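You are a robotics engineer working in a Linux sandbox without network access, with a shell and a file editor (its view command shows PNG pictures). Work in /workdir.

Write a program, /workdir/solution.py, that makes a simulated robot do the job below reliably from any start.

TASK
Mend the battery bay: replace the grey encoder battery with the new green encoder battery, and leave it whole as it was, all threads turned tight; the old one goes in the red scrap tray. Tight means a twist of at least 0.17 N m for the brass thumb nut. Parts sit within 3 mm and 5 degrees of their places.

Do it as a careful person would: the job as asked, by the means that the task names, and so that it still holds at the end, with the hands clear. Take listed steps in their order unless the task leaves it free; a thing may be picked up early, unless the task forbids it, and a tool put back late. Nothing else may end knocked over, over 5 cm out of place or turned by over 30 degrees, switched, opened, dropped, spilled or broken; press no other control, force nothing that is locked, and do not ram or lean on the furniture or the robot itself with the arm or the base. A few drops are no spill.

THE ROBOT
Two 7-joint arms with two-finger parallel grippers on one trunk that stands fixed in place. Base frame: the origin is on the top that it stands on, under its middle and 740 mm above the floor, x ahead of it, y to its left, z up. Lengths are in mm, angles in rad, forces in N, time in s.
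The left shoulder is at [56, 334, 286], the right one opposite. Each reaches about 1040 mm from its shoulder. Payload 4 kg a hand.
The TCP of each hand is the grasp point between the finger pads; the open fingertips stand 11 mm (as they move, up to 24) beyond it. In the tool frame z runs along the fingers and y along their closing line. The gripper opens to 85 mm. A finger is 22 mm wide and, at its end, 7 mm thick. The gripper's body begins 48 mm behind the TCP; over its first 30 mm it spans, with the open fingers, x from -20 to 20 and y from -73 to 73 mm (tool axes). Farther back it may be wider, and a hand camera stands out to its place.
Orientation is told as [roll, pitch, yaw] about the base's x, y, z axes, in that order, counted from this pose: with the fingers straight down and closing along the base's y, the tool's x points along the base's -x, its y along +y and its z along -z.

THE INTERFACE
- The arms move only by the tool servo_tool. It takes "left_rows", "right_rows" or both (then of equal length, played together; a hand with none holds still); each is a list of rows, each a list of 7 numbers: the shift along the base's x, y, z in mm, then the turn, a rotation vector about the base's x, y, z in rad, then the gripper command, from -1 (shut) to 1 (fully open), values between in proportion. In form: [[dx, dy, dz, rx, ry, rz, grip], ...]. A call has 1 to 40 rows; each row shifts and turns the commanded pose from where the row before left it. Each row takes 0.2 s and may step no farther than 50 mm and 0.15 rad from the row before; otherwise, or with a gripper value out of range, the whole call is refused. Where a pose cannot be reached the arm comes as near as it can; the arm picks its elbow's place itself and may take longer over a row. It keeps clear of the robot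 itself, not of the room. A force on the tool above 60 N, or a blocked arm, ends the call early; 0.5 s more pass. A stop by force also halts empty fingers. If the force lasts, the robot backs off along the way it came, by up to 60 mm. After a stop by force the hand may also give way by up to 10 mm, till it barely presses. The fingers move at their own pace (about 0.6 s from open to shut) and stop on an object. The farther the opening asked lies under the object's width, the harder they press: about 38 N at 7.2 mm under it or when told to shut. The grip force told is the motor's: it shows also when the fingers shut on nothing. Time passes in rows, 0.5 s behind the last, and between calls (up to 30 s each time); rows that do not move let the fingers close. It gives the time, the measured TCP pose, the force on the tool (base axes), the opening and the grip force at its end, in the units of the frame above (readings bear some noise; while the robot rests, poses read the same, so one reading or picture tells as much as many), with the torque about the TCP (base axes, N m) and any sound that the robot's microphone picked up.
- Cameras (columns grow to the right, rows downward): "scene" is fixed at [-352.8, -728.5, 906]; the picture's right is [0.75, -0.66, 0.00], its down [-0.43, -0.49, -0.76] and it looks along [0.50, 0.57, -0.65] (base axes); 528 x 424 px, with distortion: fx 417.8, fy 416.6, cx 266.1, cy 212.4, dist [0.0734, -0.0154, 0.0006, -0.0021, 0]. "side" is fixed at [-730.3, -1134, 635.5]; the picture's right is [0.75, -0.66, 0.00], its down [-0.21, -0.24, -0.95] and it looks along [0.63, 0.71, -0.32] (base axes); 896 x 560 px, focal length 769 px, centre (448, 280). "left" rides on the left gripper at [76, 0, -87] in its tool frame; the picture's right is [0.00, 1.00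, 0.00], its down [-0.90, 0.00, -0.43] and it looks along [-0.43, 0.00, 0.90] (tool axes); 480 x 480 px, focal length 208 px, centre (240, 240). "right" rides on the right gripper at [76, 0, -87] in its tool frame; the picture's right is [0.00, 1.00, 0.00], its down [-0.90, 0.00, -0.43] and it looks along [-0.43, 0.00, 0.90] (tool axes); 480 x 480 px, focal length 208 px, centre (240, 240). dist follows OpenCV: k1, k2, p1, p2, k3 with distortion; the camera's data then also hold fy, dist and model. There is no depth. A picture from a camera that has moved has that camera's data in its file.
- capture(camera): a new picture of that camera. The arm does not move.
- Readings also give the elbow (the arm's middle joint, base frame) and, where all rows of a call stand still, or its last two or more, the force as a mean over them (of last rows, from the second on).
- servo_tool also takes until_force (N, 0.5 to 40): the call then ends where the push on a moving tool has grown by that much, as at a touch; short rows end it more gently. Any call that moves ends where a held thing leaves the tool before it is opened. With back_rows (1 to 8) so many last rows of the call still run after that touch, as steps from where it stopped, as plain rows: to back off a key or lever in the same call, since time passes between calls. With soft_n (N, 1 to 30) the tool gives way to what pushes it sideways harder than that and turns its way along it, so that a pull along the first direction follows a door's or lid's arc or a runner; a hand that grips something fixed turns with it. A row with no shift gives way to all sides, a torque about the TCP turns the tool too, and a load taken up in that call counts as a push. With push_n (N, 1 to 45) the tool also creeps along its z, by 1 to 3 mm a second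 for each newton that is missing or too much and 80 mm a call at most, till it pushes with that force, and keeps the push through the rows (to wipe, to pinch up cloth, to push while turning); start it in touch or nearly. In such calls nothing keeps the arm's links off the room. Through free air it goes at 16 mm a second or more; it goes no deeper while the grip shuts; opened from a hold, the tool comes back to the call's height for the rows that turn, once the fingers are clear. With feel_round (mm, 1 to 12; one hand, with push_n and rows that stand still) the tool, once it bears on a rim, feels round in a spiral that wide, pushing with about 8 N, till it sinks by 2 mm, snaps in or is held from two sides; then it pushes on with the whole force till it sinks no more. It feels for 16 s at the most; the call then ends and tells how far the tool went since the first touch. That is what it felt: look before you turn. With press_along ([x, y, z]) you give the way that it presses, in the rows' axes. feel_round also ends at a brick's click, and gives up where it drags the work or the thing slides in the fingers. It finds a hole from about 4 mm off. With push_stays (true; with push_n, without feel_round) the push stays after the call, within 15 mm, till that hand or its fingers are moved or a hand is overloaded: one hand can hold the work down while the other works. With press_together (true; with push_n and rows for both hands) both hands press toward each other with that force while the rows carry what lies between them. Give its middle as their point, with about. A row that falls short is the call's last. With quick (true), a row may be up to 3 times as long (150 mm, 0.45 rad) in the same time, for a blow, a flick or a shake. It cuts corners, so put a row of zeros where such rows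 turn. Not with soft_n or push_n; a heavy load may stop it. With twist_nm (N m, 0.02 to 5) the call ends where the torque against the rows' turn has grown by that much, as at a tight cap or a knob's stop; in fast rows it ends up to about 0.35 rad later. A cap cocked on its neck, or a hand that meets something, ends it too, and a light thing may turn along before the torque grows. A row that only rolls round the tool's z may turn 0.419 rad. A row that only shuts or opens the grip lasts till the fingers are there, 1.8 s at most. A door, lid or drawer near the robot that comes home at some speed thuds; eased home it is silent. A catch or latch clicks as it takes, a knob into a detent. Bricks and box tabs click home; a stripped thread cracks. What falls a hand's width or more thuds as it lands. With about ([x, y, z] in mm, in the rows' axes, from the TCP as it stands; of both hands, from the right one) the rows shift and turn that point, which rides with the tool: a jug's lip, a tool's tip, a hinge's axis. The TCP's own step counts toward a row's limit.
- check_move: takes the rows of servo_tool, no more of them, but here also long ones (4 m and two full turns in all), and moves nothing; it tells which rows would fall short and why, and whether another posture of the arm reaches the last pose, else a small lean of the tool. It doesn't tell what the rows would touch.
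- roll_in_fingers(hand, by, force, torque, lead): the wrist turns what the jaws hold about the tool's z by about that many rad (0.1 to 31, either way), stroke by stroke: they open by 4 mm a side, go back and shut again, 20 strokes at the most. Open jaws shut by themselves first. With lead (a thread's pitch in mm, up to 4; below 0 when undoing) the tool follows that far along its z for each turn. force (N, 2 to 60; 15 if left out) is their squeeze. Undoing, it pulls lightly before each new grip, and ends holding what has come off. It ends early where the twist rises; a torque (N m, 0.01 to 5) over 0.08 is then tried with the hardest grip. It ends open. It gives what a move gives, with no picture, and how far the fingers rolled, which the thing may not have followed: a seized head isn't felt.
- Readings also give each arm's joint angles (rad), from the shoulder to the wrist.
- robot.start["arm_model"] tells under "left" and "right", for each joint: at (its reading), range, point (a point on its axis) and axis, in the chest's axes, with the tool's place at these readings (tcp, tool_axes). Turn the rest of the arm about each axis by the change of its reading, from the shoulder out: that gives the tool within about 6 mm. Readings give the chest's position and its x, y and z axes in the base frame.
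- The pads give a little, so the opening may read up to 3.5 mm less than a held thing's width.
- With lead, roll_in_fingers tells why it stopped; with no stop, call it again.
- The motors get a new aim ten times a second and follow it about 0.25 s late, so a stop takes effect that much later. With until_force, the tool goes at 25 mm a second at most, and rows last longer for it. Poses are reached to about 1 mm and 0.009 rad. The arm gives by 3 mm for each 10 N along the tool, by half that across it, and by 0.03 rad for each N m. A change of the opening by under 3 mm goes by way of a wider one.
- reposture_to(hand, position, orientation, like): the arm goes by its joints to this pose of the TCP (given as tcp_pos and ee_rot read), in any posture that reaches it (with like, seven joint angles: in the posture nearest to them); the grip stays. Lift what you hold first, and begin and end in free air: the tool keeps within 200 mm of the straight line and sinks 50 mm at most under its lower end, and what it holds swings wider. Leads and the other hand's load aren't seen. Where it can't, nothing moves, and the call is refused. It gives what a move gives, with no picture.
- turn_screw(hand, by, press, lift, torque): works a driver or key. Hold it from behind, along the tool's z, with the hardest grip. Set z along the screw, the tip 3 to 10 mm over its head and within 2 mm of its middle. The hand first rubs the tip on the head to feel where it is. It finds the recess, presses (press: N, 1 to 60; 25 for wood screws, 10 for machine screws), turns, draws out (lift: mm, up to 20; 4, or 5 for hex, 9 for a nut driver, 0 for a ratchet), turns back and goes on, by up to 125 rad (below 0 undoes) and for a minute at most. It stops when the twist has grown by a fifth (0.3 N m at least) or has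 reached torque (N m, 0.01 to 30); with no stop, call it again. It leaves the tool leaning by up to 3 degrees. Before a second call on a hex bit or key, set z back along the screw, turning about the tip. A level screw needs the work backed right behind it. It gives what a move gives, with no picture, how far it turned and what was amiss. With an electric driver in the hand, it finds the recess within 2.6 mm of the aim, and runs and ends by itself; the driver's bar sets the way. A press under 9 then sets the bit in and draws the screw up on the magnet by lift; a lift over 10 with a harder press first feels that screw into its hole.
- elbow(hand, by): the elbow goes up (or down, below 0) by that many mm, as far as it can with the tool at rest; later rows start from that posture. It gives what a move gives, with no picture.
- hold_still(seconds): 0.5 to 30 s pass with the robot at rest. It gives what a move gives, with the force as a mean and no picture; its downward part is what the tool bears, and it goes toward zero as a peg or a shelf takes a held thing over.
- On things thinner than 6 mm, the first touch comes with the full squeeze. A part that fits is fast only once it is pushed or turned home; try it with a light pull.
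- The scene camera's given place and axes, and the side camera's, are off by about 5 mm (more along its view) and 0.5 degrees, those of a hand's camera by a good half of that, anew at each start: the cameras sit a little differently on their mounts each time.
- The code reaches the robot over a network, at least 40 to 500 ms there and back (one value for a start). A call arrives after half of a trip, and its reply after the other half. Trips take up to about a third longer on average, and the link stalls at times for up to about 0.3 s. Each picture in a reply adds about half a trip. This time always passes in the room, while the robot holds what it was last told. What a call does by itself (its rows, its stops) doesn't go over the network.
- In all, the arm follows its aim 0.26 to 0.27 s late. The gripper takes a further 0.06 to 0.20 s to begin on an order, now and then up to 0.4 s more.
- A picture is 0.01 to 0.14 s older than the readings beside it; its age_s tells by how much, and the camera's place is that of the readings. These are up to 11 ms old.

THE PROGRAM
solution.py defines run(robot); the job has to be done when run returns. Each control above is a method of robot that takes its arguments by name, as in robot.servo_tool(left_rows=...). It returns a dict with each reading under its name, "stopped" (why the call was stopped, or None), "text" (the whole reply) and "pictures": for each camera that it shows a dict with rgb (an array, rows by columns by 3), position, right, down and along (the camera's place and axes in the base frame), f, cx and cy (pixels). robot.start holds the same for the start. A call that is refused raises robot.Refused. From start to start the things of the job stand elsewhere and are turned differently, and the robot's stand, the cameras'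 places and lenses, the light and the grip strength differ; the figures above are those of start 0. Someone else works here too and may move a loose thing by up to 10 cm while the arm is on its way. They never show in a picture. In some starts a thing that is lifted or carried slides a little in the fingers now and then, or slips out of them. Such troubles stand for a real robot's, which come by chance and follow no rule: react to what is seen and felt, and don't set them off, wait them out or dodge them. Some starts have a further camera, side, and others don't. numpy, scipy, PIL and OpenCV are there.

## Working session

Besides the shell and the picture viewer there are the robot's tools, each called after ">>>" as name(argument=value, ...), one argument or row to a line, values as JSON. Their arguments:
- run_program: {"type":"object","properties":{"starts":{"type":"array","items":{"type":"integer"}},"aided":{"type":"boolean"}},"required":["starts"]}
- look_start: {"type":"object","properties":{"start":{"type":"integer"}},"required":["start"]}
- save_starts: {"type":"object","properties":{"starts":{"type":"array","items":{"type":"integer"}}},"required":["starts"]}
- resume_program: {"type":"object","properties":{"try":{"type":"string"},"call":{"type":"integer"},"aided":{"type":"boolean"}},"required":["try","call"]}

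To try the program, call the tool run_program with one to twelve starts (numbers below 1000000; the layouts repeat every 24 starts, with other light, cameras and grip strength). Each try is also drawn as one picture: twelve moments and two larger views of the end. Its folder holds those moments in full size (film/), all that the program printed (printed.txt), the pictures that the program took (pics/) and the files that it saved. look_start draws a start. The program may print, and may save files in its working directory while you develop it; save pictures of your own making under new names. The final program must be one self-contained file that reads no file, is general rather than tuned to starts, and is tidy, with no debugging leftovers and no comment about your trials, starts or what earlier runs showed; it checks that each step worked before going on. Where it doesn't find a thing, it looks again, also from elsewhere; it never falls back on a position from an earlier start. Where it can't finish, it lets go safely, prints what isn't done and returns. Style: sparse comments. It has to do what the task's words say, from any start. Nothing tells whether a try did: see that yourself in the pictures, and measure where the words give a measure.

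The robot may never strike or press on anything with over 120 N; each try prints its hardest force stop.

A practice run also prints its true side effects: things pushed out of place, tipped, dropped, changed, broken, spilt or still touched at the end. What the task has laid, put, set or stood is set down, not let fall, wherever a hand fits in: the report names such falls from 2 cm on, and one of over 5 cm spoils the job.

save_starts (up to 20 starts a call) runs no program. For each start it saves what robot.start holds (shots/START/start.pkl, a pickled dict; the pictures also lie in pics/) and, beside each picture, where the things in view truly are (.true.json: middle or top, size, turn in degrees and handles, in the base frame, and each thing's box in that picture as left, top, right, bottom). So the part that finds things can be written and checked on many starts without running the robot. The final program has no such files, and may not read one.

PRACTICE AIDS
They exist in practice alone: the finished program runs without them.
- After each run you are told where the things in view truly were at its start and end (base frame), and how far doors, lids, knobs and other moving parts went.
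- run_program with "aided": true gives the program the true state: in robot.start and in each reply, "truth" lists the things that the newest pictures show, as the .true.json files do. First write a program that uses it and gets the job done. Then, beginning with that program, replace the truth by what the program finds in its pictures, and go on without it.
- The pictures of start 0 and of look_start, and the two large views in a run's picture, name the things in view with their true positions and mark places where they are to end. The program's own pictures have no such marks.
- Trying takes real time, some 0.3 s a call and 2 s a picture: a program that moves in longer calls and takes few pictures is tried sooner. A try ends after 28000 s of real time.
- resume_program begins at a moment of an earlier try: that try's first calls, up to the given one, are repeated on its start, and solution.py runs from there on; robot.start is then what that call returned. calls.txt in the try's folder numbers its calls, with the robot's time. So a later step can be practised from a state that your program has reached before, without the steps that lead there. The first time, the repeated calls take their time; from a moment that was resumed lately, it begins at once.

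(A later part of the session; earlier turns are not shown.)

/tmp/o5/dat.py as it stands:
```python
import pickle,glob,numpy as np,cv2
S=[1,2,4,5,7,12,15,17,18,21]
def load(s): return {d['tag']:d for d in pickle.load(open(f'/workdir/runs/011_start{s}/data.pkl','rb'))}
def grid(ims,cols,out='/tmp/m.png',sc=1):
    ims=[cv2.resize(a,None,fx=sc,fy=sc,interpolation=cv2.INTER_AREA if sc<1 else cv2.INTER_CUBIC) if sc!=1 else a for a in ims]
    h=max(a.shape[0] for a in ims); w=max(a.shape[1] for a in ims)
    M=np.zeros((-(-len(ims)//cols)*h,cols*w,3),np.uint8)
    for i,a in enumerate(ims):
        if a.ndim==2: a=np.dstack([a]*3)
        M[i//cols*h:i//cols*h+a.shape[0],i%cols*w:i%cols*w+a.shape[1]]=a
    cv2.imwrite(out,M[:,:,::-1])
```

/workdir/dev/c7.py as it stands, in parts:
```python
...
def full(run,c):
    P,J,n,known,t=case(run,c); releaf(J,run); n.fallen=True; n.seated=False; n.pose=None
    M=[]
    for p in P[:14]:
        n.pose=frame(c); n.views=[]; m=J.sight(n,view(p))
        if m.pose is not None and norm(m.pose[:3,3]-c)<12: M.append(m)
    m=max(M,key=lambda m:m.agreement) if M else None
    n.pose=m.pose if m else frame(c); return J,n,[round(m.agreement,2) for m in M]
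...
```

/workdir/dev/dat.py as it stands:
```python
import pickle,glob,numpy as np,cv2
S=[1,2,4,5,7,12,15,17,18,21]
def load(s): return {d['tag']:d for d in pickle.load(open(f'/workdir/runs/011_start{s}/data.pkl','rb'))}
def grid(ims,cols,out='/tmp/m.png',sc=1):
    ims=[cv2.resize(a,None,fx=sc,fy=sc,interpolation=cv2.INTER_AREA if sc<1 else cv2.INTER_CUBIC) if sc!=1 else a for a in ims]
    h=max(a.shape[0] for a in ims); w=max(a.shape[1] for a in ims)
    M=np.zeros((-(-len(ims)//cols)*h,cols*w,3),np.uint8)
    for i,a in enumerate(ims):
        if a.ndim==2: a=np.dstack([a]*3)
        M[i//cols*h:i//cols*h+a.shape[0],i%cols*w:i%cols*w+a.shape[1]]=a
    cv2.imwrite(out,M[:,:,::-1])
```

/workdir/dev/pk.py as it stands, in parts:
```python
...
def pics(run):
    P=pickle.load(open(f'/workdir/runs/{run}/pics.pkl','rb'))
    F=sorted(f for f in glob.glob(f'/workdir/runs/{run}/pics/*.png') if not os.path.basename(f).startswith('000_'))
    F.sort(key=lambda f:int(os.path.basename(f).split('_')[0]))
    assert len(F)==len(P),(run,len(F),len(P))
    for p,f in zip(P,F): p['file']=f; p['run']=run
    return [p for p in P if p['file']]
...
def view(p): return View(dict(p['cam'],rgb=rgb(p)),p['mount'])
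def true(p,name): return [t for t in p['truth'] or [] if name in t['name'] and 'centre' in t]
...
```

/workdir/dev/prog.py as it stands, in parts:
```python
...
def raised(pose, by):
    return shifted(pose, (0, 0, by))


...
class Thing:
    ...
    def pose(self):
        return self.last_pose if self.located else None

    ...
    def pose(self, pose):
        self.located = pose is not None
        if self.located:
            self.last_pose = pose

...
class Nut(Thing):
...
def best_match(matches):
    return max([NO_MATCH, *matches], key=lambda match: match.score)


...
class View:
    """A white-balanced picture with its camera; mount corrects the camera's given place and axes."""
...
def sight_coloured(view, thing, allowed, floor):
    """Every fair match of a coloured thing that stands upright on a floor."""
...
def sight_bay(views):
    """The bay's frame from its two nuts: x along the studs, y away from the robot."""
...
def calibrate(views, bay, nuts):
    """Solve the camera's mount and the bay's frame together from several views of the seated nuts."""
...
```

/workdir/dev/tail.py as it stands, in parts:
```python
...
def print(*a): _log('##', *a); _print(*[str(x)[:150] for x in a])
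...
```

View /workdir/dev/chk101.png

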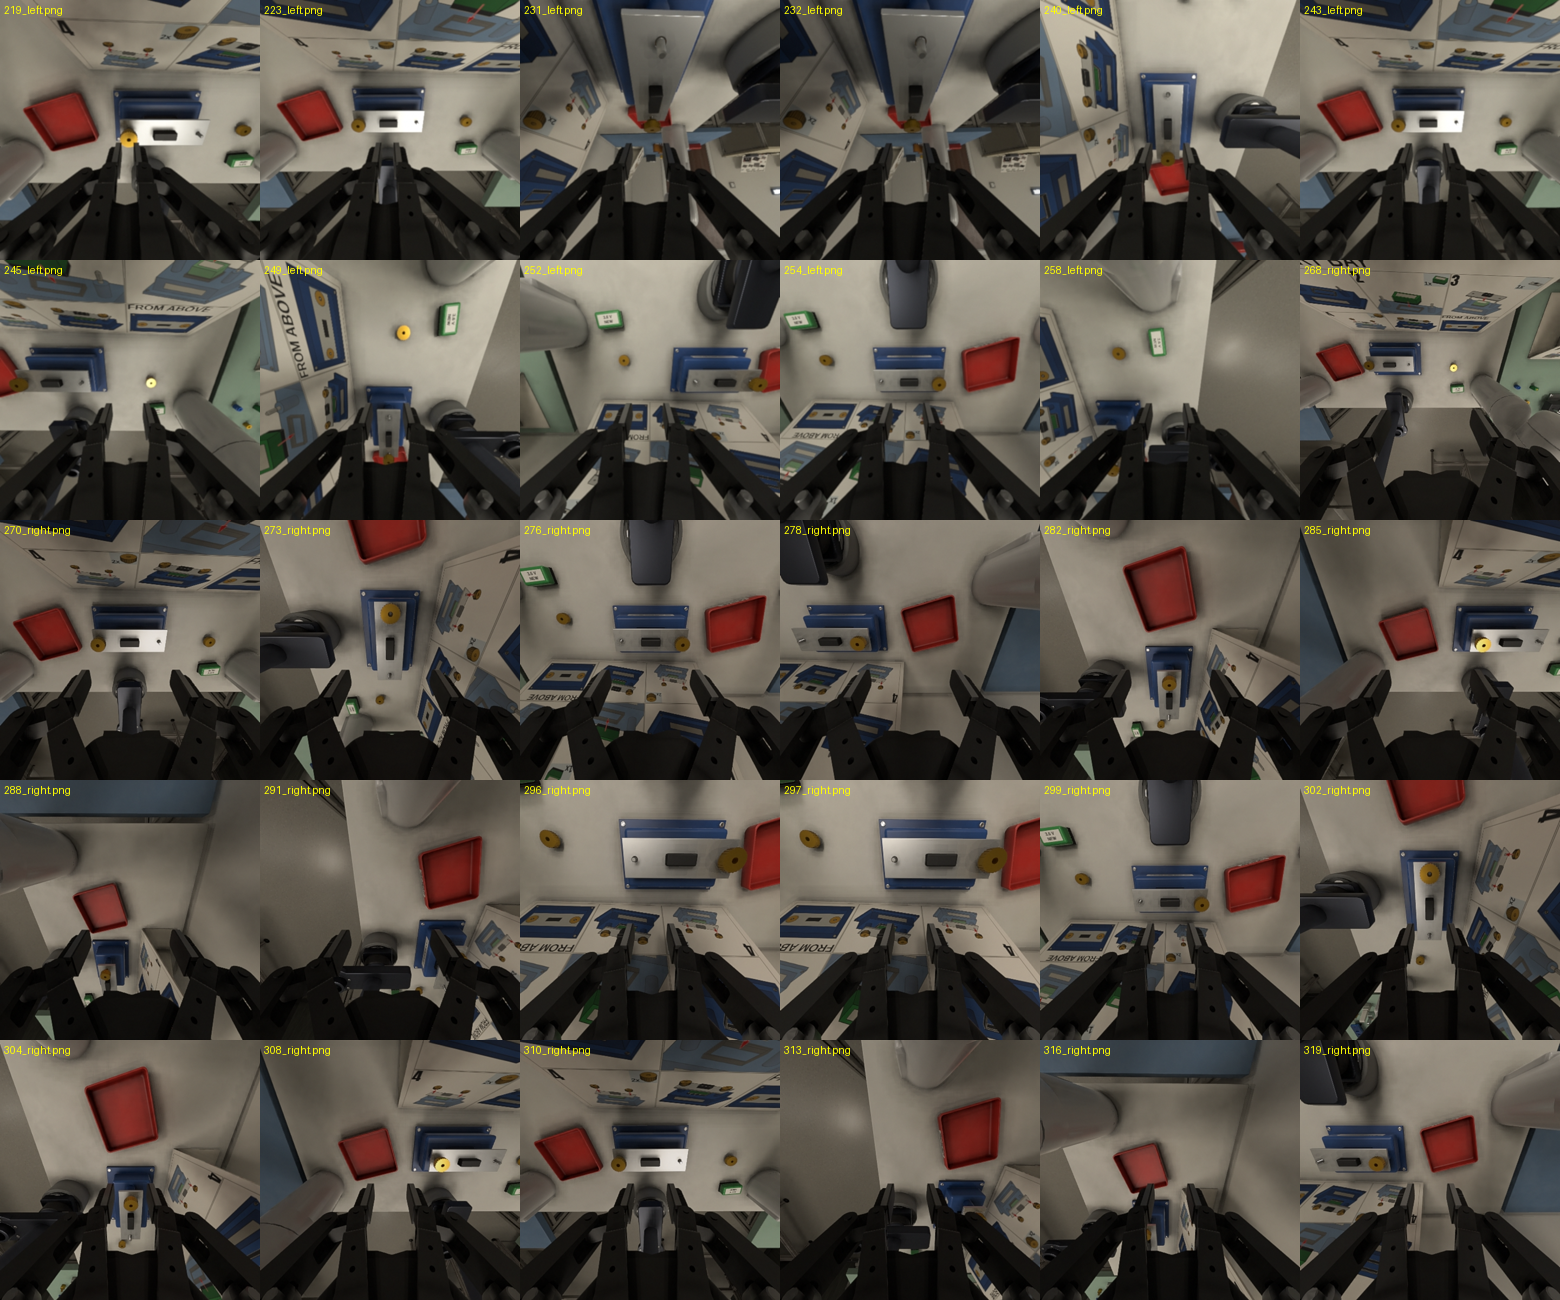

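```bash
cd /workdir; sed -n 800,872p solution.py; cat dev/tail.py; cat dev/x12.py; cat dev/mkres.py; cat dev/ed.py
```

```text
        seen = [sample(image, view.project(points)) for image, view in zip(prints, views)]
        return sum(a * b for a, b in itertools.combinations(seen, 2)).mean(1)

    x, yaw = max(itertools.product(range(140, 330, 4), range(-12, 13, 2)), key=lambda c: match(*c).sum())
    x, yaw = max(itertools.product(x + np.arange(-3, 4), yaw + np.arange(-2, 2.1, 0.5)), key=lambda c: match(*c).sum())
    columns = match(x, yaw)
    window = np.convolve(np.clip(columns, -0.05, 0.1), np.ones(101), "same")
    return Leaflet(x, ys[window > 0.98 * window.max()].mean(), yaw)


# ---------------------------------------------------------------- the arms

UPPER_ARM, FOREARM, HAND_LENGTH = 420.8, 314.3, 310.0
ELBOW_LIMIT_X = 205.0
BEHIND_MAST = ((-158, 0, 105), (-295, 0, 720), 142)
STILL = [0.0] * 6


def steps_between(a, b, step):
    count = int(np.ceil(max(distance(a, b) / step, angle(a, b) / 8, 1)))
    return [np.r_[b[:3, 3] - a[:3, 3], turn_between(a, b)] / count] * count


def rolls(by, step=11.3):
    count = int(np.ceil(max(abs(by) / step, 1)))
    return [[0, 0, 0, 0, 0, np.radians(by) / count]] * count


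class Arm:
    def __init__(self, robot, name):
        self.robot, self.name = robot, name
        self.side = 1 if name == "left" else -1
        foot = robot.start["arm_model"][name]["point"][0]
        self.shoulder = np.add(robot.start["chest position"], [foot[0], foot[1], 0])
        self.mount = np.zeros(6)
        self.bay = None
        self.opening = 85.0
        self.load = None
        self.grasp = None
        self.read(robot.start)
        self.haven = self.pose

    def read(self, reply):
        self.pose = frame(reply[self.name + "_tcp_pos"], *np.degrees(reply[self.name + "_ee_rot"])[::-1]) @ DOWN
        self.elbow, self.torque, self.width, self.joints = (
            np.array(reply[f"{self.name}_{key}"]) for key in ("elbow", "torque", "grip_width", "joint angles"))
        self.stopped, self.text = reply["stopped"], reply["text"]
        if self.load and self.slack():
            self.check_load()

    def slack(self):
        return self.width < max(self.opening, 0) + 1.2

    def check_load(self):
        """Squeeze a little further; if the fingers follow, the load is gone."""
        before = self.load, self.stopped, self.text
        load, self.load = self.load, None
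        self.grip(self.opening - 4)
        if self.slack():
            load.pose = self.pose @ inv(self.grasp.hand)
            load.lose()
            raise Setback(f"the {load.name} slipped out of the fingers")
        self.load, self.stopped, self.text = before

    def mirrored(self, x, y, z, yaw):
        """An upright pose, given for the left arm, as this arm takes it."""
        return upright((x, self.side * y, z), self.side * yaw)

    def posture(self, hands):
        """Joint angles for a stack of poses with the elbow right above the arm's line, and the arm's leeway there."""
        wrist = hands[:, :3, 3] - HAND_LENGTH * hands[:, :3, 2] - self.shoulder
        bearing = np.arctan2(wrist[:, 1], wrist[:, 0])
        cosine = ((wrist ** 2).sum(1) - UPPER_ARM ** 2 - FOREARM ** 2) / (2 * UPPER_ARM * FOREARM)


# ==== DEV ====
import pickle as _pk, traceback as _tb, sys as _sys, time as _time
_run, _print = run, print
_LOG = []; _PICS = []; _J = []
def _log(*a): _LOG.append(' '.join(str(x) for x in a))
def print(*a): _log('##', *a); _print(*[str(x)[:150] for x in a])
def _where():
    f, n = _sys._getframe(2), []
    while f and f.f_code.co_name not in ('persist', 'run'):
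        if f.f_code.co_name not in ('servo',): n.append(f.f_code.co_name)
        f = f.f_back
    return '/'.join(n[::-1])
class _Proxy:
    def __init__(s, r): s.r, s.start, s.Refused, s.n = r, r.start, r.Refused, 0
    def __getattr__(s, name):
        def call(**k):
            s.n += 1
            try: t = getattr(s.r, name)(**k)
            except s.r.Refused as e:
                _log(s.n, _where(), 'REFUSED', e, k if name != 'servo_tool' else ''); raise
            if name == 'capture':
                tr = [x for x in t.get('truth', []) if any(w in x['name'] for w in ('thumb', 'battery cover', 'encoder b', 'scrap'))]
                _log(s.n, _where(), 'PIC', *[f"{x['name'].split()[0][:3] if 'cover' not in x['name'] else 'cov'}{[round(v) for v in x.get('centre', x.get('top'))]}y{x.get('yaw')}t{x.get('tilt')}".replace(' ', '') for x in tr])
                a = [a for a in _J[0].arms if a.name == k['camera']]
                if a:
                    a = a[0]
                    _PICS.append(dict(n=s.n, where=_where(), hand=a.name, cam={q: v for q, v in t['pictures'][k['camera']].items() if q != 'rgb'}, pose=a.pose, w=a.width, mount=a.mount, bay=a.bay, load=a.load and a.load.name, grasp=a.grasp and a.grasp.hand, truth=t.get('truth'), leaflet=_J[0].cell.leaflet and _J[0].cell.leaflet.foot, known={x.name: x.pose for x in _J[0].cell.things}))
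                return t
            h = k.get('hand') or ('left' if 'left_rows' in k else 'right' if 'right_rows' in k else _J[0].arm.name)
            extra = [l for l in t['text'].split('\n') if not l.startswith(('left_', 'right_', 'chest', 'time', 'truth', 'left joints', 'right joints', 'stopped'))]
            f = lambda v, d=1: ','.join(f'{x:.{d}f}' for x in v)
            _log(s.n, f"t{t['time']:.0f}", h[0].upper(), _where(), 'p', f(t[h + '_tcp_pos']), 'r', f(np.degrees(t[h + '_ee_rot'])), 'q', f(np.array(t[h + '_joint angles'])[[2, 4, 5, 6]]), 'e%.0f' % t[h + '_elbow'][0], 'F', f(t[h + '_ft_force']), 'T', f(t[h + '_torque'], 2), 'w', t[h + '_grip_width'], (t['stopped'] or '')[:90].replace('stopped in ', 'STOP '), *[e[:140] for e in extra])
            return t
        return call
_init, _sight = Job.__init__, Job.sight
def _i(s, r): _J.append(s); _init(s, r)
def _s(s, thing, view, *a, **k):
    t0 = _time.process_time(); r = _sight(s, thing, view, *a, **k)
    _log('     sight', thing.name, round(float(r[1]), 2), *(() if r[2] is None else (r[2][:3, 3].round(1), round(heading(r[2]), 1), 'up', r[2][2, :3].round(1) + 0)), f'{_time.process_time() - t0:.1f}s'); return r
Job.__init__, Job.sight = _i, _s
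_sp = Job.standing_proud
def _p2(s, n):
    r = _sp(s, n); _log('     proud', round(r, 2)); return r
Job.standing_proud = _p2
_cal = calibrate
def calibrate(*a):
    r = _cal(*a); _log('     calibrate', r[0].round(2), r[1][:3, 3].round(2), round(heading(r[1]), 2)); return r
def run(robot):
    try: _run(_Proxy(robot))
    except Exception:
        _log(_tb.format_exc()); _print(_tb.format_exc()[-600:])
    open('log.txt', 'w').write('\n'.join(_LOG) + '\n'); _pk.dump(_PICS, open('pics.pkl', 'wb'))
_T = {'034_start70': {'pos': [129.1, -97.8, 151.4], 'hand': 'left', 'arms': {'left': ([2.359542676907411, -2.0777918639105266, -2.2395522775838885, 0.038250832624175495, -0.2646904235243107, 0.011234942873630308], [[-0.002114627788062511, 0.9999977641721594, 0.0, 115.63403432856516], [-0.9999977641721594, -0.00211462778806251, 0.0, -0.11996520933811006], [0.0, 0.0, 0.9999999999999999, 0.0], [0.0, 0.0, 0.0, 1.0]]), 'right': ([3.47, 0.07, -4.9, 0.43, 0.19, 0.33], [[-0.004712371539373372, 0.999988896715596, 0.0, 115.09], [-0.999988896715596, -0.004712371539373372, -0.0, 0.95], [-0.0, 0.0, 1.0, 0.0], [0.0, 0.0, 0.0, 1.0]])}, 'leaf': (193.0, 8.0, 4.5), 'known': {'right thumb nut': [[0.9999999999999999, 1.5880154615079142e-08, 0.0, 196.76062187888806], [-1.5880154615079142e-08, 0.9999999999999999, 0.0, -289.3035167732841], [0.0, 0.0, 1.0, 8.0], [0.0, 0.0, 0.0, 1.0]], 'left thumb nut': None, 'cover': [[-0.002114627788062511, 0.9999977641721594, 0.0, 115.63403432856516], [-0.9999977641721594, -0.00211462778806251, 0.0, -0.11996520933811006], [0.0, 0.0, 0.9999999999999999, 88.99999999999999], [0.0, 0.0, 0.0, 1.0]], 'grey battery': [[-0.002114627788062511, 0.9999977641721594, 0.0, 115.63403432856516], [-0.9999977641721594, -0.00211462778806251, 0.0, -0.11996520933811006], [0.0, 0.0, 0.9999999999999999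, 62.49999999999999], [0.0, 0.0, 0.0, 1.0]], 'green battery': [[-0.5027930846508916, 0.864406798924697, 0.0, 46.917623843384746], [-0.864406798924697, -0.5027930846508916, 0.0, -141.10951394268113], [0.0, 0.0, 1.0, 12.5], [0.0, 0.0, 0.0, 1.0]], 'scrap tray': [[0.43722701426235094, 0.8993511761260059, 0.0, 75.81648386918638], [-0.8993511761260059, 0.43722701426235094, 0.0, 189.71148834796284], [0.0, 0.0, 1.0, 12.5], [0.0, 0.0, 0.0, 1.0]]}, 'lost': 'left thumb nut'}, '034_start73': {'pos': [166.9, -191.6, 152.3], 'hand': 'left', 'arms': {'left': ([0.61807312855433, -2.280865846109193, 1.6497079447714813, 0.30788173952357467, -0.05669361815170474, -0.34476469114715397], [[-0.0009699995188006395, 0.9999995295503561, 0.0, 115.65734963131004], [-0.9999995295503562, -0.0009699995188006395, 0.0, -0.03379138857994102], [0.0, 0.0, 1.0, 0.0], [0.0, 0.0, 0.0, 1.0]]), 'right': ([-1.8777738501487802, 1.74023909278323, 3.9007557920902736, -0.028834183202681034, -0.3057778642648029, 0.20810996520624028], [[0.005424774280265287, 0.9999852858037503, 0.0, 114.72529319831064], [-0.9999852858037502, 0.005424774280265286, 0.0, 1.0976480960280393], [0.0, 0.0, 1.0, 0.0], [0.0, 0.0, 0.0, 1.0]])}, 'leaf': (216.0, 87.99999999999999, 0.5), 'known': {'right thumb nut': [[-0.0009699995188006395, 0.9999995295503561, 0.0, 115.6030296582572], [-0.9999995295503562, -0.0009699995188006395, 0.0, -56.03376504339989], [0.0, 0.0, 1.0, 90.0], [0.0, 0.0, 0.0, 1.0]], 'left thumb nut': None, 'cover': [[-0.0009699995188006395, 0.9999995295503561, 0.0, 115.65734963131004], [-0.9999995295503562, -0.0009699995188006395, 0.0, -0.03379138857994102], [0.0, 0.0, 1.0, 89.0], [0.0, 0.0, 0.0, 1.0]], 'grey battery': [[-0.9584276728333949, 0.28533558478949483, 0.0, 43.791876426447274], [-0.28533558478949483, -0.9584276728333949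, 0.0, 181.1543010859676], [0.0, 0.0, 0.9999999999999999, 16.5], [0.0, 0.0, 0.0, 1.0]], 'green battery': [[-0.0009699995188006395, 0.9999995295503561, 0.0, 115.65734963131004], [-0.9999995295503562, -0.0009699995188006395, 0.0, -0.03379138857994102], [0.0, 0.0, 1.0, 62.5], [0.0, 0.0, 0.0, 1.0]], 'scrap tray': [[0.23542553497475943, -0.9718923898672366, 0.0, 45.55943340322986], [0.9718923898672366, 0.23542553497475946, 0.0, 182.96214604001221], [0.0, 0.0, 1.0, 12.5], [0.0, 0.0, 0.0, 1.0]]}, 'lost': 'left thumb nut'}, '031_start14': {'pos': [115.2, -54.2, 152.0], 'hand': 'left', 'arms': {'left': ([2.868308305246812, -2.2532686071273753, -2.4958077836433157, 0.44507796568725355, -0.12039473501147348, -0.06780306532082227], [[-0.002962165976892071, 0.9999956127767388, 0.0, 114.66760082730039], [-0.9999956127767387, -0.002962165976892071, 0.0, 0.08048699647350777], [0.0, 0.0, 0.9999999999999999, 0.0], [0.0, 0.0, 0.0, 1.0]]), 'right': ([1.178963260627296, 0.7379533635354204, 2.3395430363910092, 0.4394706602335767, -0.26211408434839595, 0.28640465070494764], [[0.002165957827153564, 0.9999976543105944, 0.0, 115.94769811009176], [-0.9999976543105944, 0.0021659578271535644, 0.0, 0.2655788823978278], [0.0, 0.0, 0.9999999999999999, 0.0], [0.0, 0.0, 0.0, 1.0]])}, 'leaf': (190.0, -18.0, 4.5), 'known': {'right thumb nut': None, 'left thumb nut': [[0.5000000134845995, -0.8660253959991013, 0.0, 146.0766195589092], [0.8660253959991013, 0.5000000134845997, 0.0, -225.1157824385867], [0.0, 0.0, 1.0, 8.0], [0.0, 0.0, 0.0, 1.0]], 'cover': [[-0.002962165976892071, 0.9999956127767388, 0.0, 114.66760082730039], [-0.9999956127767387, -0.002962165976892071, 0.0, 0.08048699647350777], [0.0, 0.0, 0.9999999999999999, 88.99999999999999], [0.0, 0.0, 0.0, 1.0]], 'grey battery': [[0.2154919349213225, 0.9765056200472502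, 0.0, 26.443683953774173], [-0.9765056200472502, 0.2154919349213225, 0.0, 143.17636132654746], [0.0, 0.0, 1.0, 16.5], [0.0, 0.0, 0.0, 1.0]], 'green battery': [[-0.002962165976892071, 0.9999956127767388, 0.0, 114.66760082730039], [-0.9999956127767387, -0.002962165976892071, 0.0, 0.08048699647350777], [0.0, 0.0, 0.9999999999999999, 62.49999999999999], [0.0, 0.0, 0.0, 1.0]], 'scrap tray': [[0.19987488818309784, 0.9798214271354725, 0.0, 27.137028698658202], [-0.9798214271354725, 0.19987488818309787, 0.0, 143.27037072235314], [0.0, 0.0, 1.0, 12.5], [0.0, 0.0, 0.0, 1.0]]}, 'lost': 'right thumb nut'}, '027_start19': {'pos': [162.9, -56.3, 151.6], 'hand': 'left', 'arms': {'left': ([2.586349752547909, -1.8830666509427525, 4.423951630814493, 0.6009432818215917, 0.44377939705017105, -0.8416516112715033], [[-0.010712520800190644, 0.9999426193027806, 0.0, 164.37735366800933], [-0.9999426193027806, -0.010712520800190644, 0.0, -0.030062023317519948], [0.0, 0.0, 1.0, 0.0], [0.0, 0.0, 0.0, 1.0]]), 'right': ([-2.08, -0.38, -7.26, 0.31, -0.21, 0.21], [[0.006806731520561937, 0.9999768339346702, 0.0, 165.64], [-0.9999768339346702, 0.006806731520561937, -0.0, 0.0], [-0.0, 0.0, 1.0, 0.0], [0.0, 0.0, 0.0, 1.0]])}, 'leaf': (232.0, -64.00000000000001, 4.0), 'known': {'right thumb nut': None, 'left thumb nut': [[-0.010712520800190644, 0.9999426193027806, 0.0, 164.97725483282002], [-0.9999426193027806, -0.010712520800190644, 0.0, 55.966724657638196], [0.0, 0.0, 1.0, 90.0], [0.0, 0.0, 0.0, 1.0]], 'cover': [[-0.010712520800190644, 0.9999426193027806, 0.0, 164.37735366800933], [-0.9999426193027806, -0.010712520800190644, 0.0, -0.030062023317519948], [0.0, 0.0, 1.0, 89.0], [0.0, 0.0, 0.0, 1.0]], 'grey battery': [[-0.010712520800190644, 0.9999426193027806, 0.0, 164.37735366800933], [-0.9999426193027806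, -0.010712520800190644, 0.0, -0.030062023317519948], [0.0, 0.0, 1.0, 62.5], [0.0, 0.0, 0.0, 1.0]], 'green battery': [[-0.9627770742366786, 0.27029669869286377, 0.0, 110.00305043595745], [-0.27029669869286377, -0.9627770742366786, 0.0, -185.14284596791035], [0.0, 0.0, 0.9999999999999999, 12.5], [0.0, 0.0, 0.0, 1.0]], 'scrap tray': [[0.07814990927276386, 0.9969416189931376, 0.0, 61.17292508653663], [-0.9969416189931376, 0.07814990927276386, 0.0, 152.22189203974864], [0.0, 0.0, 0.9999999999999999, 12.499999999999972], [0.0, 0.0, 0.0, 1.0]]}, 'lost': 'right thumb nut'}, '031_start16': {'pos': [177.0, -242.1, 152.8], 'hand': 'left', 'arms': {'left': ([-0.39417279863682136, -4.894887279035914, -0.1103821125339749, 0.44487973758637467, 0.41891312831886107, -0.7048602744067383], [[-0.008220538354292652, 0.9999662108037277, 0.0, 115.19689878177174], [-0.9999662108037278, -0.008220538354292652, 0.0, -0.31724388758641764], [0.0, 0.0, 1.0, 0.0], [0.0, 0.0, 0.0, 1.0]]), 'right': ([4.63, 0.78, 5.59, -0.18, 0.43, -0.27], [[-0.0036651832230571446, 0.9999932831934131, 0.0, 116.37], [-0.9999932831934131, -0.0036651832230571446, -0.0, 0.08], [-0.0, 0.0, 1.0, 0.0], [0.0, 0.0, 0.0, 1.0]])}, 'leaf': (196.0, 80.0, 4.0), 'known': {'right thumb nut': [[0.4999999900662593, 0.8660254095196867, 0.0, 130.83005349163673], [-0.8660254095196867, 0.4999999900662593, 0.0, -128.54647854783875], [0.0, 0.0, 1.0, 8.0], [0.0, 0.0, 0.0, 1.0]], 'left thumb nut': None, 'cover': [[-0.008220538354292652, 0.9999662108037277, 0.0, 115.19689878177174], [-0.9999662108037278, -0.008220538354292652, 0.0, -0.31724388758641764], [0.0, 0.0, 1.0, 89.0], [0.0, 0.0, 0.0, 1.0]], 'grey battery': [[-0.008220538354292652, 0.9999662108037277, 0.0, 115.19689878177174], [-0.9999662108037278, -0.008220538354292652, 0.0, -0.31724388758641764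], [0.0, 0.0, 1.0, 62.5], [0.0, 0.0, 0.0, 1.0]], 'green battery': [[0.19298422986757244, -0.9812018584483113, 0.0, 72.53919799165321], [0.9812018584483113, 0.19298422986757247, 0.0, -117.96027557699492], [0.0, 0.0, 1.0, 12.5], [0.0, 0.0, 0.0, 1.0]], 'scrap tray': [[0.4353254484177508, -0.9002731551922919, 0.0, 51.5355334511085], [0.9002731551922919, 0.4353254484177508, 0.0, 176.62672618977112], [0.0, 0.0, 1.0000000000000002, 12.5], [0.0, 0.0, 0.0, 1.0]]}, 'lost': 'left thumb nut'}, '031_start3': {'pos': [35.6, -175.4, 154.4], 'hand': 'left', 'arms': {'left': ([-2.478346807896311, -1.5214749905288072, 0.5249189585583771, 0.6238861033418277, -0.12591547506568665, -0.3336673241649453], [[-0.0018713069722369178, 0.999998249103575, 0.0, 115.51747395143418], [-0.999998249103575, -0.001871306972236917, 0.0, 0.3058393637242989], [0.0, 0.0, 1.0, 0.0], [0.0, 0.0, 0.0, 1.0]]), 'right': ([0.464817284278324, -1.4363597786398252, 4.882234251849029, -0.05981086818766325, 0.2887090733288434, -0.32169223655069185], [[-0.0023503503926515373, 0.9999972379227012, 0.0, 114.22025611034752], [-0.9999972379227011, -0.0023503503926515373, 0.0, 0.4539549462265744], [0.0, 0.0, 0.9999999999999998, 0.0], [0.0, 0.0, 0.0, 1.0]])}, 'leaf': (182.0, 86.0, 2.0), 'known': {'right thumb nut': [[-0.0018713069722369178, 0.999998249103575, 0.0, 115.41268076098892], [-0.999998249103575, -0.001871306972236917, 0.0, -55.69406258607591], [0.0, 0.0, 1.0, 90.0], [0.0, 0.0, 0.0, 1.0]], 'left thumb nut': None, 'cover': [[-0.0018713069722369178, 0.999998249103575, 0.0, 115.51747395143418], [-0.999998249103575, -0.001871306972236917, 0.0, 0.3058393637242989], [0.0, 0.0, 1.0, 89.0], [0.0, 0.0, 0.0, 1.0]], 'grey battery': [[0.7312834179624343, 0.6820737222714119, 0.0, 10.663715953927504], [-0.682073722271412, 0.7312834179624342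, 0.0, 173.8989235402888], [0.0, 0.0, 0.9999999999999999, 16.5], [0.0, 0.0, 0.0, 1.0]], 'green battery': [[-0.0018713069722369178, 0.999998249103575, 0.0, 115.51747395143418], [-0.999998249103575, -0.001871306972236917, 0.0, 0.3058393637242989], [0.0, 0.0, 1.0, 62.5], [0.0, 0.0, 0.0, 1.0]], 'scrap tray': [[0.23809996114057766, -0.9712406542689898, 0.0, 9.91507908992845], [0.9712406542689898, 0.23809996114057766, 0.0, 178.9371273570501], [0.0, 0.0, 1.0, 12.5], [0.0, 0.0, 0.0, 1.0]]}, 'lost': 'left thumb nut'}, '032_start59': {'pos': [185.8, -220.9, 151.8], 'hand': 'left', 'arms': {'left': ([2.2758745471247526, -0.304618408769046, 0.5982713519786783, 0.3411235869253139, -0.05103148204685253, -0.43568318299745545], [[-0.006545142175801598, 0.9999785803275482, 0.0, 115.22719511482373], [-0.9999785803275482, -0.006545142175801598, 0.0, -0.2424727795759023], [0.0, 0.0, 1.0, 0.0], [0.0, 0.0, 0.0, 1.0]]), 'right': ([0.04934404433684345, -1.6609658390291884, 4.758782629477045, -0.0975312929893638, 0.05367307801327755, 0.06917479153575637], [[-0.0031410471753784345, 0.9999950668991532, 0.0, 115.80798142661786], [-0.9999950668991532, -0.0031410471753784345, 0.0, 0.30717720919456815], [0.0, 0.0, 1.0, 0.0], [0.0, 0.0, 0.0, 1.0]])}, 'leaf': (213.0, -24.0, -2.0), 'known': {'right thumb nut': [[1.0, 3.3924176794705037e-09, 0.0, 81.7267471942027], [-3.3924176794705037e-09, 1.0, 0.0, -176.92775071362476], [0.0, 0.0, 1.0, 8.0], [0.0, 0.0, 0.0, 1.0]], 'left thumb nut': None, 'cover': [[-0.006545142175801598, 0.9999785803275482, 0.0, 115.22719511482373], [-0.9999785803275482, -0.006545142175801598, 0.0, -0.2424727795759023], [0.0, 0.0, 1.0, 89.0], [0.0, 0.0, 0.0, 1.0]], 'grey battery': [[-0.006545142175801598, 0.9999785803275482, 0.0, 115.22719511482373], [-0.9999785803275482, -0.006545142175801598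, 0.0, -0.2424727795759023], [0.0, 0.0, 1.0, 62.5], [0.0, 0.0, 0.0, 1.0]], 'green battery': [[-0.24817439403502414, 0.9687153710689991, 0.0, 42.85747846723511], [-0.9687153710689992, -0.24817439403502412, 0.0, -136.26500555206184], [0.0, 0.0, 1.0, 12.5], [0.0, 0.0, 0.0, 1.0]], 'scrap tray': [[0.48073967348646207, 0.876863368111663, 0.0, 31.91478589032773], [-0.876863368111663, 0.48073967348646207, 0.0, 163.78545205539837], [0.0, 0.0, 1.0, 12.499999999999972], [0.0, 0.0, 0.0, 1.0]]}, 'lost': 'left thumb nut'}}
def _st(s):
    t = min(_T.values(), key=lambda t: norm(s.arms[t['hand'] == 'left'].pose[:3, 3] - t['pos']))
    s.arm = s.arms[t['hand'] == 'left']; s.cell.leaflet = Leaflet(*t['leaf'])
    for a in s.arms:
        a.mount, a.bay = map(np.array, t['arms'][a.name]); a.opening = float(a.width); s.stations[a] = 3 * (a is s.arm)
    s.cell.bay = s.arm.bay
    for x in s.cell.things:
        k = t['known'][x.name]; x.pose = k and np.array(k); x.seated = x is not s.tray and k is not None and distance(x.pose, s.cell.bay @ x.seat) < 4
        if x.name == t['lost']: x.lose(); lost = x
    S = _steps(s)
    if lost is s.old: return [S[7]]
    return [('lay', s.take_off, lost)] + [q for q in S[8:12] if q[2] is lost and (s.cover.seated or lost not in s.nuts)]
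_steps, Job.steps = Job.steps, _st
# usage: mkres.py run:n:thingattr ... -> x12.py resume harness
from pk import *
T={}
for a in sys.argv[1:]:
    run,n,name=a.split(':'); P=pics(run); p=[p for p in P if p['n']>=int(n)][0]; n=p['n']
    ref=sum(1 for l in open(f'/workdir/runs/{run}/log.txt') if 'REFUSED' in l and int(l.split()[0])<n)
    arms={q['hand']:(q['mount'].tolist(),q['bay'].tolist()) for q in P if q['bay'] is not None}
    if len(arms)<2:
        import re
        for h,l in zip(('right','left'),[l for l in open(f'/workdir/runs/{run}/log.txt') if 'calibrate' in l]):
            v=[float(x) for x in re.findall(r'-?\d+\.?\d*(?:e[-+]\d+)?',l)]; arms.setdefault(h,(v[:6],frame(v[6:9],v[9]).tolist()))
    S=[q for q in P if q['where']=='survey/look' and q['hand']=='left'][:-2]
    F=sight_leaflet([View(dict(q['cam'],rgb=rgb(q)),np.array(arms['left'][0])) for q in S]).foot; yaw=float(heading(F)); y=F[1,3]/np.cos(np.radians(yaw))
    lost=[k for k,v in p['known'].items() if v is None]
    T[run]=dict(pos=p['pose'][:3,3].tolist(),hand=p['hand'],arms=arms,leaf=(float(F[0,3]+y*np.sin(np.radians(yaw))),float(y),yaw),known={k:v if v is None else v.tolist() for k,v in p['known'].items()},lost=lost[0])
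    print(run,'call',n-ref,lost)
open('/workdir/dev/x12.py','w').write('_T = '+repr(T)+'''
def _st(s):
    t = min(_T.values(), key=lambda t: norm(s.arms[t['hand'] == 'left'].pose[:3, 3] - t['pos']))
    s.arm = s.arms[t['hand'] == 'left']; s.cell.leaflet = Leaflet(*t['leaf'])
    for a in s.arms:
        a.mount, a.bay = map(np.array, t['arms'][a.name]); a.opening = float(a.width); s.stations[a] = 3 * (a is s.arm)
    s.cell.bay = s.arm.bay
    for x in s.cell.things:
        k = t['known'][x.name]; x.pose = k and np.array(k); x.seated = x is not s.tray and k is not None and distance(x.pose, s.cell.bay @ x.seat) < 4
        if x.name == t['lost']: x.lose(); lost = x
    S = _steps(s)
    if lost is s.old: return [S[7]]
    return [('lay', s.take_off, lost)] + [q for q in S[8:12] if q[2] is lost and (s.cover.seated or lost not in s.nuts)]
_steps, Job.steps = Job.steps, _st
''')
def sub(f,*pairs):
    s=open('/workdir/dev/'+f).read()
    for a,b in zip(pairs[::2],pairs[1::2]):
        assert s.count(a)==1,(f,s.count(a),a)
        s=s.replace(a,b)
    open('/workdir/dev/'+f,'w').write(s)
def cut(f,a,b,new):
    s=open('/workdir/dev/'+f).read(); i=s.index(a); j=s.index(b,i+1) if b else len(s)
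    open('/workdir/dev/'+f,'w').write(s[:i]+new+s[j:])
```

```bash
cd /workdir/dev; ls x*.py; for f in x1.py x2.py x3.py x4.py x5.py x6.py x7.py x8.py x9.py x10.py x11.py; do [ -f $f ] && { echo "== $f $(wc -c <$f)"; head -c 420 $f; echo; }; done; cat pk.py
```

```text
x1.py
x10.py
x11.py
x12.py
x2.py
x3.py
x4.py
x5.py
x6.py
x7.py
x8.py
x9.py
== x1.py 405
def _round(job):
    def step(thing):
        if not job.fetch(thing, job.cell.spots(thing)): raise Failure('no grasp')
        job.arm.look()
        job.travel(job.arm.mirrored(job.cell.bay[0, 3], 0, TRAVEL_Z + 10, 90)); job.arm.look()
        job.set_down(job.cell.spots(thing)); job.arm.look()
    return step
_steps = Job.steps
Job.steps = lambda s: _steps(s)[:4] + [('round', _round(s), s.new)] * 2

== x2.py 2280
_KEY = {'cover': 'battery cover', 'grey battery': 'grey enc', 'green battery': 'green enc'}
_real = Job.sight
def _tsight(s, thing, view):
    if thing is s.tray: return _real(s, thing, view)
    T = [t for t in _PICS[-1]['truth'] if _KEY.get(thing.name, 'thumb') in t['name'] and 'centre' in t]
    if thing in s.nuts:
        o = s.nuts[thing is s.nuts[0]]
        T = [t for t in T if o.pose is None or norm(o.pose[:3
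== x3.py 887
_carry = Job.carry
_N = {}
_PLAN = {'right thumb nut': (1,), 'left thumb nut': (2,), 'grey battery': (1,), 'green battery': (1,)}
def _c(s, targets):
    arm, thing = s.arm, s.arm.load
    _N[thing.name] = _N.get(thing.name, 0) + 1
    if _N[thing.name] not in _PLAN.get(thing.name, ()): return _carry(s, targets)
    rng = np.random.default_rng(int(abs(arm.pose[0, 3]) * 1000))
    if distance(hovering(arm.pose), at_he
== x4.py 518
def _flip(s, k):
    def step(thing):
        thing.fallen = True
        spots = s.cell.spots(thing, LAYINGS[k])
        _log('#### FLIP', thing.name, k)
        if s.pick(thing, spots): s.set_down(spots)
        else: _log('#### no way')
        thing.lose(); s.locate(thing)
    return step
_steps = Job.steps
def _st(s):
    S = _steps(s); F = lambda t, k: ('flip', _flip(s, k), t)
    return S[:5] + [F(s.nuts[0], 2
== x5.py 212
_steps = Job.steps
Job.steps = lambda s: _steps(s)[:9]
_loc = Job.locate
def _l(s, t):
    if t.fallen and t.pose is None and not getattr(s, 'seen', 0):
        s.arm.look()
    return _loc(s, t)
Job.locate = _l

== x6.py 1340
_steps = Job.steps
_OUT = []
def _row(a, b, g): return [*map(float, np.r_[b[:3, 3] - a[:3, 3], turn_between(a, b)]), g]
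def _probe(s, arm):
    s.use(arm); rng = np.random.default_rng(1 + arm.side + int(s.cell.bay[0, 3]) + int(abs(s.cell.leaflet.foot[0, 3])))
    r = arm.robot.r
    for yaw0 in (0, 90, 180):
        s.travel(arm.mirrored(s.cell.bay[0, 3], 0, 152, yaw0))
        for k in range(45):
            other =
== x7.py 1528
_steps = Job.steps
_OUT = []
def _row(a, b, g): return [*map(float, np.r_[b[:3, 3] - a[:3, 3], turn_between(a, b)]), g]
def _probe(s, arm):
    s.use(arm); rng = np.random.default_rng(1 + arm.side + int(s.cell.bay[0, 3]) + int(abs(s.cell.leaflet.foot[0, 3])))
    r = arm.robot.r
    for yaw0 in (0, 60, 120, 180, 235):
        s.travel(arm.mirrored(s.cell.bay[0, 3], 0, 152, yaw0))
        for k in range(60):
         
== x8.py 1175
_servo, _lift = Arm.servo, Job.lift
_S = dict(rng=None, left=None, n={})
def _l(s, thing, grasp):
    if _S['rng'] is None: _S['rng'] = np.random.default_rng(int(abs(s.arm.mount).sum() * 1e6))
    r = _S['rng']; n = _S['n'].get(thing.name, 0)
    _S['left'] = r.choice([r.integers(5, 8), r.integers(7, 16)]) if n < 1 and r.random() < (0.3 if thing.seated and thing is not s.old else 0.85) else None
    return _lift(s, t
== x9.py 1086
def _drop(s, thing):
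    r = np.random.default_rng(int(abs(s.arm.mount).sum() * 1e6) + len(thing.name))
    if not s.pick(thing, s.cell.spots(thing, Thing.layings[0], True)): return
    arm, bx = s.arm, s.cell.bay[0, 3]
    if thing is s.cover: p = (bx + r.uniform(-10, 10), r.uniform(-125, -70)); h = r.uniform(20, 160)
    elif thing is s.old:
        a = r.uniform(-1.5, 1.5); p = s.tray.pose[:2, 3] + r.uniform(35, 6
== x10.py 1032
def _drop(s, thing):
    r = np.random.default_rng(int(abs(s.arm.mount).sum() * 1e6) + len(_LOG))
    if not s.pick(thing, s.cell.spots(thing, Thing.layings[0], True)): return
    arm, bx = s.arm, s.cell.bay[0, 3]
    if thing is s.cover: p = (bx + r.uniform(-10, 10), r.uniform(-100, -80)); h = r.choice([20, 160]) + r.uniform(-25, 25)
    elif thing is s.old:
        a = r.uniform(-1.5, 1.5); p = s.tray.pose[:2, 3] +
== x11.py 1374
def _deposit(s, nut, kind):
    r = np.random.default_rng(int(abs(s.arm.mount).sum() * 1e6) + len(_LOG)); bx = s.cell.bay[0, 3]
    if s.arm.load: s.lay_aside(nut)
    for _ in range(60):
        sg = r.choice([-1, -1, -1, 1])
        p = [(r.uniform(bx - 195, bx - 170), sg * r.uniform(70, 380)), (r.uniform(180, 320), sg * r.uniform(230, 385)),
             (r.uniform(100, 150), sg * r.uniform(270, 385)), (bx + r.uni
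import pickle,glob,sys,os,cv2,types
from prog import *
from dat import grid
def pics(run):
    P=pickle.load(open(f'/workdir/runs/{run}/pics.pkl','rb'))
    F=sorted(f for f in glob.glob(f'/workdir/runs/{run}/pics/*.png') if not os.path.basename(f).startswith('000_'))
    F.sort(key=lambda f:int(os.path.basename(f).split('_')[0]))
    assert len(F)==len(P),(run,len(F),len(P))
    for p,f in zip(P,F): p['file']=f; p['run']=run
    return [p for p in P if p['file']]
def rgb(p): return cv2.imread(p['file'])[:,:,::-1].copy()
def view(p): return View(dict(p['cam'],rgb=rgb(p)),p['mount'])
def true(p,name): return [t for t in p['truth'] or [] if name in t['name'] and 'centre' in t]
def pic(run,n): return [p for p in pics(run) if p['n']==n][0]
def crop(p,place,r=50,sc=3,draw=None):
    v=view(p); c=np.clip(v.project(np.array(place,float)),r,480-r).astype(int); im=cv2.resize(rgb(p)[c[1]-r:c[1]+r,c[0]-r:c[0]+r],None,fx=sc,fy=sc,interpolation=cv2.INTER_CUBIC)
    if draw is not None:
        for q in v.project(draw): cv2.circle(im,tuple(np.int32((q-c+r+.5)*sc)),1,(255,0,255),-1)
    return im
```

```bash
cd /workdir/dev; export OMP_NUM_THREADS=1; cat > c11.py <<'E'
from pk import *
import json
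from multiprocessing import Pool
def perch_match(v,bay,nut):
    perch=raised(bay@nut.seat,6)[:3,3]
    m=best_match(sight_coloured(v,nut,lambda p:norm(p-perch)<9,perch[2]-8))
    return m.agreement, (norm(m.pose[:3,3]-perch) if m.pose is not None else -1)
N=[Nut('r',1),Nut('l',-1)]
def one(run):
    out=[]
    try: P=pics(run)
    except Exception as e: return out
    for p in P:
        if p['bay'] is None: continue
        v=view(p)
        for nut in N:
            a,d=perch_match(v,p['bay'],nut)
            perch=raised(p['bay']@nut.seat,6)[:3,3]
            T=sorted(true(p,'thumb'),key=lambda t:norm(np.array(t['centre'])-perch))
            off=(np.array(T[0]['centre'])-perch).round(0) if T else np.full(3,999.)
            seated=norm(off-[0,0,-6])<3
            if (a>0 or norm(off)<12) and not seated: out.append((run,p['n'],nut.name,round(a,2),round(d,1),off.tolist(),T and T[0].get('tilt'),p['load']))
    return out
def jv(f,mount):
    j=json.load(open(f[:-3]+'json')); j['rgb']=cv2.imread(f)[:,:,::-1].copy(); return View(j,mount)
if __name__=='__main__':
    F=sorted(glob.glob('/workdir/runs/039_start101/pics/*.png'))
    for h in ('left','right'):
        G=[f for f in F if h in f and '/000_' not in f]
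        V=[jv(f,np.zeros(6)) for f in G[:5]]
        mount,bay=calibrate(V[1:],sight_bay(V[:2][::-1]),N)
        print(h,[(os.path.basename(f)[:3],*np.round(perch_match(jv(f,mount),bay,N[1]),2).tolist()) for f in G[5:]])
    runs=[os.path.basename(r) for r in sorted(glob.glob('/workdir/runs/03[1-4]_*')+glob.glob('/workdir/runs/027_*'))]
    R=sum(Pool(os.cpu_count()).map(one,runs),[])
    print(len(runs),len(R))
    for r in R[:70]: print(*r)
E
time python3 c11.py
```

```text
left [('132', 0.0, -1.0), ('138', 0.0, -1.0), ('219', 0.78, 1.72), ('223', 0.9, 0.12), ('231', 0.74, 2.28), ('232', 0.76, 2.36), ('240', 0.91, 0.78), ('243', 0.92, 0.33), ('245', 0.91, 1.64), ('249', 0.82, 1.64), ('252', 0.91, 1.35), ('254', 0.95, 0.2), ('258', 0.73, 1.45), ('329', 0.94, 1.8), ('331', 0.89, 0.25), ('335', 0.89, 0.72), ('337', 0.84, 1.26), ('340', 0.92, 1.19), ('342', 0.96, 0.13), ('345', 0.8, 0.99), ('348', 0.0, -1.0), ('352', 0.89, 1.37)]
right [('268', 0.96, 0.28), ('270', 0.88, 0.16), ('273', 0.95, 0.37), ('276', 0.96, 0.24), ('278', 0.9, 0.47), ('282', 0.97, 0.42), ('285', 0.87, 0.42), ('288', 0.88, 1.32), ('291', 0.0, -1.0), ('296', 0.9, 0.38), ('297', 0.91, 0.47), ('299', 0.95, 0.16), ('302', 0.96, 0.27), ('304', 0.95, 0.52), ('308', 0.87, 0.41), ('310', 0.9, 0.12), ('313', 0.47, 1.39), ('316', 0.0, -1.0), ('319', 0.9, 0.66)]
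58 109
031_start11 433 l 0.9 0.5 [-0.0, -0.0, 0.0] 0 None
031_start11 435 l 0.83 0.8 [-0.0, -0.0, 0.0] 0 None
031_start11 438 l 0.97 0.4 [-0.0, -0.0, 0.0] 0 None
031_start11 440 l 0.96 0.7 [-0.0, -0.0, 0.0] 0 None
031_start11 446 l 0.88 0.9 [-0.0, -0.0, 0.0] 0 None
031_start11 447 l 0.84 0.9 [-0.0, -0.0, 0.0] 0 None
031_start11 454 l 0.96 0.4 [-0.0, -0.0, 0.0] 0 None
031_start11 457 l 0.95 0.6 [-0.0, -0.0, 0.0] 0 None
031_start11 459 l 0.91 2.1 [-0.0, -0.0, 0.0] 0 None
031_start11 462 l 0.93 0.8 [-0.0, -0.0, 0.0] 0 None
031_start11 464 l 0.0 -1 [-0.0, -0.0, 0.0] 0 None
031_start11 468 l 0.0 -1 [-0.0, -0.0, 0.0] 0 None
031_start11 471 l 0.96 0.5 [-0.0, -0.0, 0.0] 0 None
031_start11 478 l 0.75 0.7 [-0.0, -0.0, 0.0] 0 None
031_start11 498 l 0.85 2.7 [1.0, 1.0, 0.0] 0 None
031_start11 499 l 0.87 2.4 [1.0, 1.0, 0.0] 0 None
031_start11 505 l 0.97 1.3 [1.0, 1.0, 0.0] 0 None
031_start11 507 l 0.0 -1 [1.0, 1.0, 0.0] 0 None
031_start11 510 l 0.0 -1 [1.0, 1.0, 0.0] 0 None
031_start11 513 l 0.89 1.3 [1.0, 1.0, 0.0] 0 None
031_start11 516 l 0.94 1.1 [1.0, 1.0, 0.0] 0 None
031_start11 519 l 0.98 0.3 [1.0, 1.0, 0.0] 0 None
031_start11 522 l 0.98 0.5 [1.0, 1.0, 0.0] 0 None
031_start11 524 l 0.96 2.4 [1.0, 1.0, 0.0] 0 None
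031_start11 533 l 0.66 1.6 [-0.0, -0.0, 0.0] 0 None
031_start11 535 l 0.94 0.4 [-0.0, -0.0, 0.0] 0 None
031_start11 538 l 0.96 0.2 [-0.0, -0.0, 0.0] 0 None
031_start11 541 l 0.97 0.3 [-0.0, -0.0, 0.0] 0 None
031_start11 543 l 0.97 1.1 [-0.0, -0.0, 0.0] 0 None
031_start11 550 l 0.77 2.4 [-0.0, -0.0, 0.0] 0 None
031_start11 551 l 0.78 2.6 [-0.0, -0.0, 0.0] 0 None
031_start11 558 l 0.94 0.0 [-0.0, -0.0, 0.0] 0 None
031_start11 560 l 0.93 0.9 [-0.0, -0.0, 0.0] 0 None
031_start11 562 l 0.0 -1 [-0.0, -0.0, 0.0] 0 None
031_start11 565 l 0.0 -1 [-0.0, -0.0, 0.0] 0 None
031_start11 568 l 0.95 0.7 [-0.0, -0.0, 0.0] 0 None
031_start11 575 l 0.7 2.3 [-0.0, -0.0, 0.0] 0 None
031_start11 576 l 0.71 2.4 [-0.0, -0.0, 0.0] 0 None
031_start11 586 l 0.0 -1 [-0.0, -0.0, 0.0] 0 None
031_start11 587 l 0.0 -1 [-0.0, -0.0, 0.0] 0 None
031_start11 593 l 0.98 0.2 [-0.0, -0.0, 0.0] 0 None
031_start11 596 l 0.95 0.2 [-0.0, -0.0, 0.0] 0 None
031_start11 599 l 0.95 0.5 [-0.0, -0.0, 0.0] 0 None
031_start11 601 l 0.9 2.1 [-0.0, -0.0, 0.0] 0 None
031_start11 604 l 0.93 0.6 [-0.0, -0.0, 0.0] 0 None
031_start11 606 l 0.0 -1 [-0.0, -0.0, 0.0] 0 None
031_start11 609 l 0.0 -1 [-0.0, -0.0, 0.0] 0 None
031_start11 612 l 0.96 0.8 [-0.0, -0.0, 0.0] 0 None
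031_start11 617 l 0.88 0.6 [-0.0, -0.0, 0.0] 0 None
031_start11 618 l 0.86 0.7 [-0.0, -0.0, 0.0] 0 None
031_start11 624 l 0.96 0.2 [-0.0, -0.0, 0.0] 0 None
031_start11 627 l 0.96 0.6 [-0.0, -0.0, 0.0] 0 None
031_start11 629 l 0.89 2.2 [-0.0, -0.0, 0.0] 0 None
031_start11 632 l 0.94 0.8 [-0.0, -0.0, 0.0] 0 None
031_start11 634 l 0.0 -1 [-0.0, -0.0, 0.0] 0 None
031_start11 637 l 0.0 -1 [-0.0, -0.0, 0.0] 0 None
031_start11 640 l 0.96 0.6 [-0.0, -0.0, 0.0] 0 None
031_start11 645 l 0.91 0.9 [-0.0, -0.0, 0.0] 0 None
031_start11 646 l 0.94 0.9 [-0.0, -0.0, 0.0] 0 None
031_start11 654 l 0.99 1.1 [-0.0, -0.0, 0.0] 0 None
031_start11 655 l 0.99 1.2 [-0.0, -0.0, 0.0] 0 None
031_start11 662 l 0.94 0.4 [-0.0, -0.0, 0.0] 0 None
031_start11 665 l 0.96 0.4 [-0.0, -0.0, 0.0] 0 None
031_start11 668 l 0.98 0.2 [-0.0, -0.0, 0.0] 0 None
031_start11 670 l 0.95 0.9 [-0.0, -0.0, 0.0] 0 None
031_start11 675 l 0.97 1.0 [-0.0, -0.0, 0.0] 0 None
031_start11 676 l 0.98 1.0 [-0.0, -0.0, 0.0] 0 None
031_start11 682 l 0.97 0.4 [-0.0, -0.0, 0.0] 0 None
031_start11 685 l 0.97 0.2 [-0.0, -0.0, 0.0] 0 None
031_start11 687 l 0.96 0.7 [-0.0, -0.0, 0.0] 0 None
real	1m15.206s
user	2m16.009s
sys	0m1.163s
```

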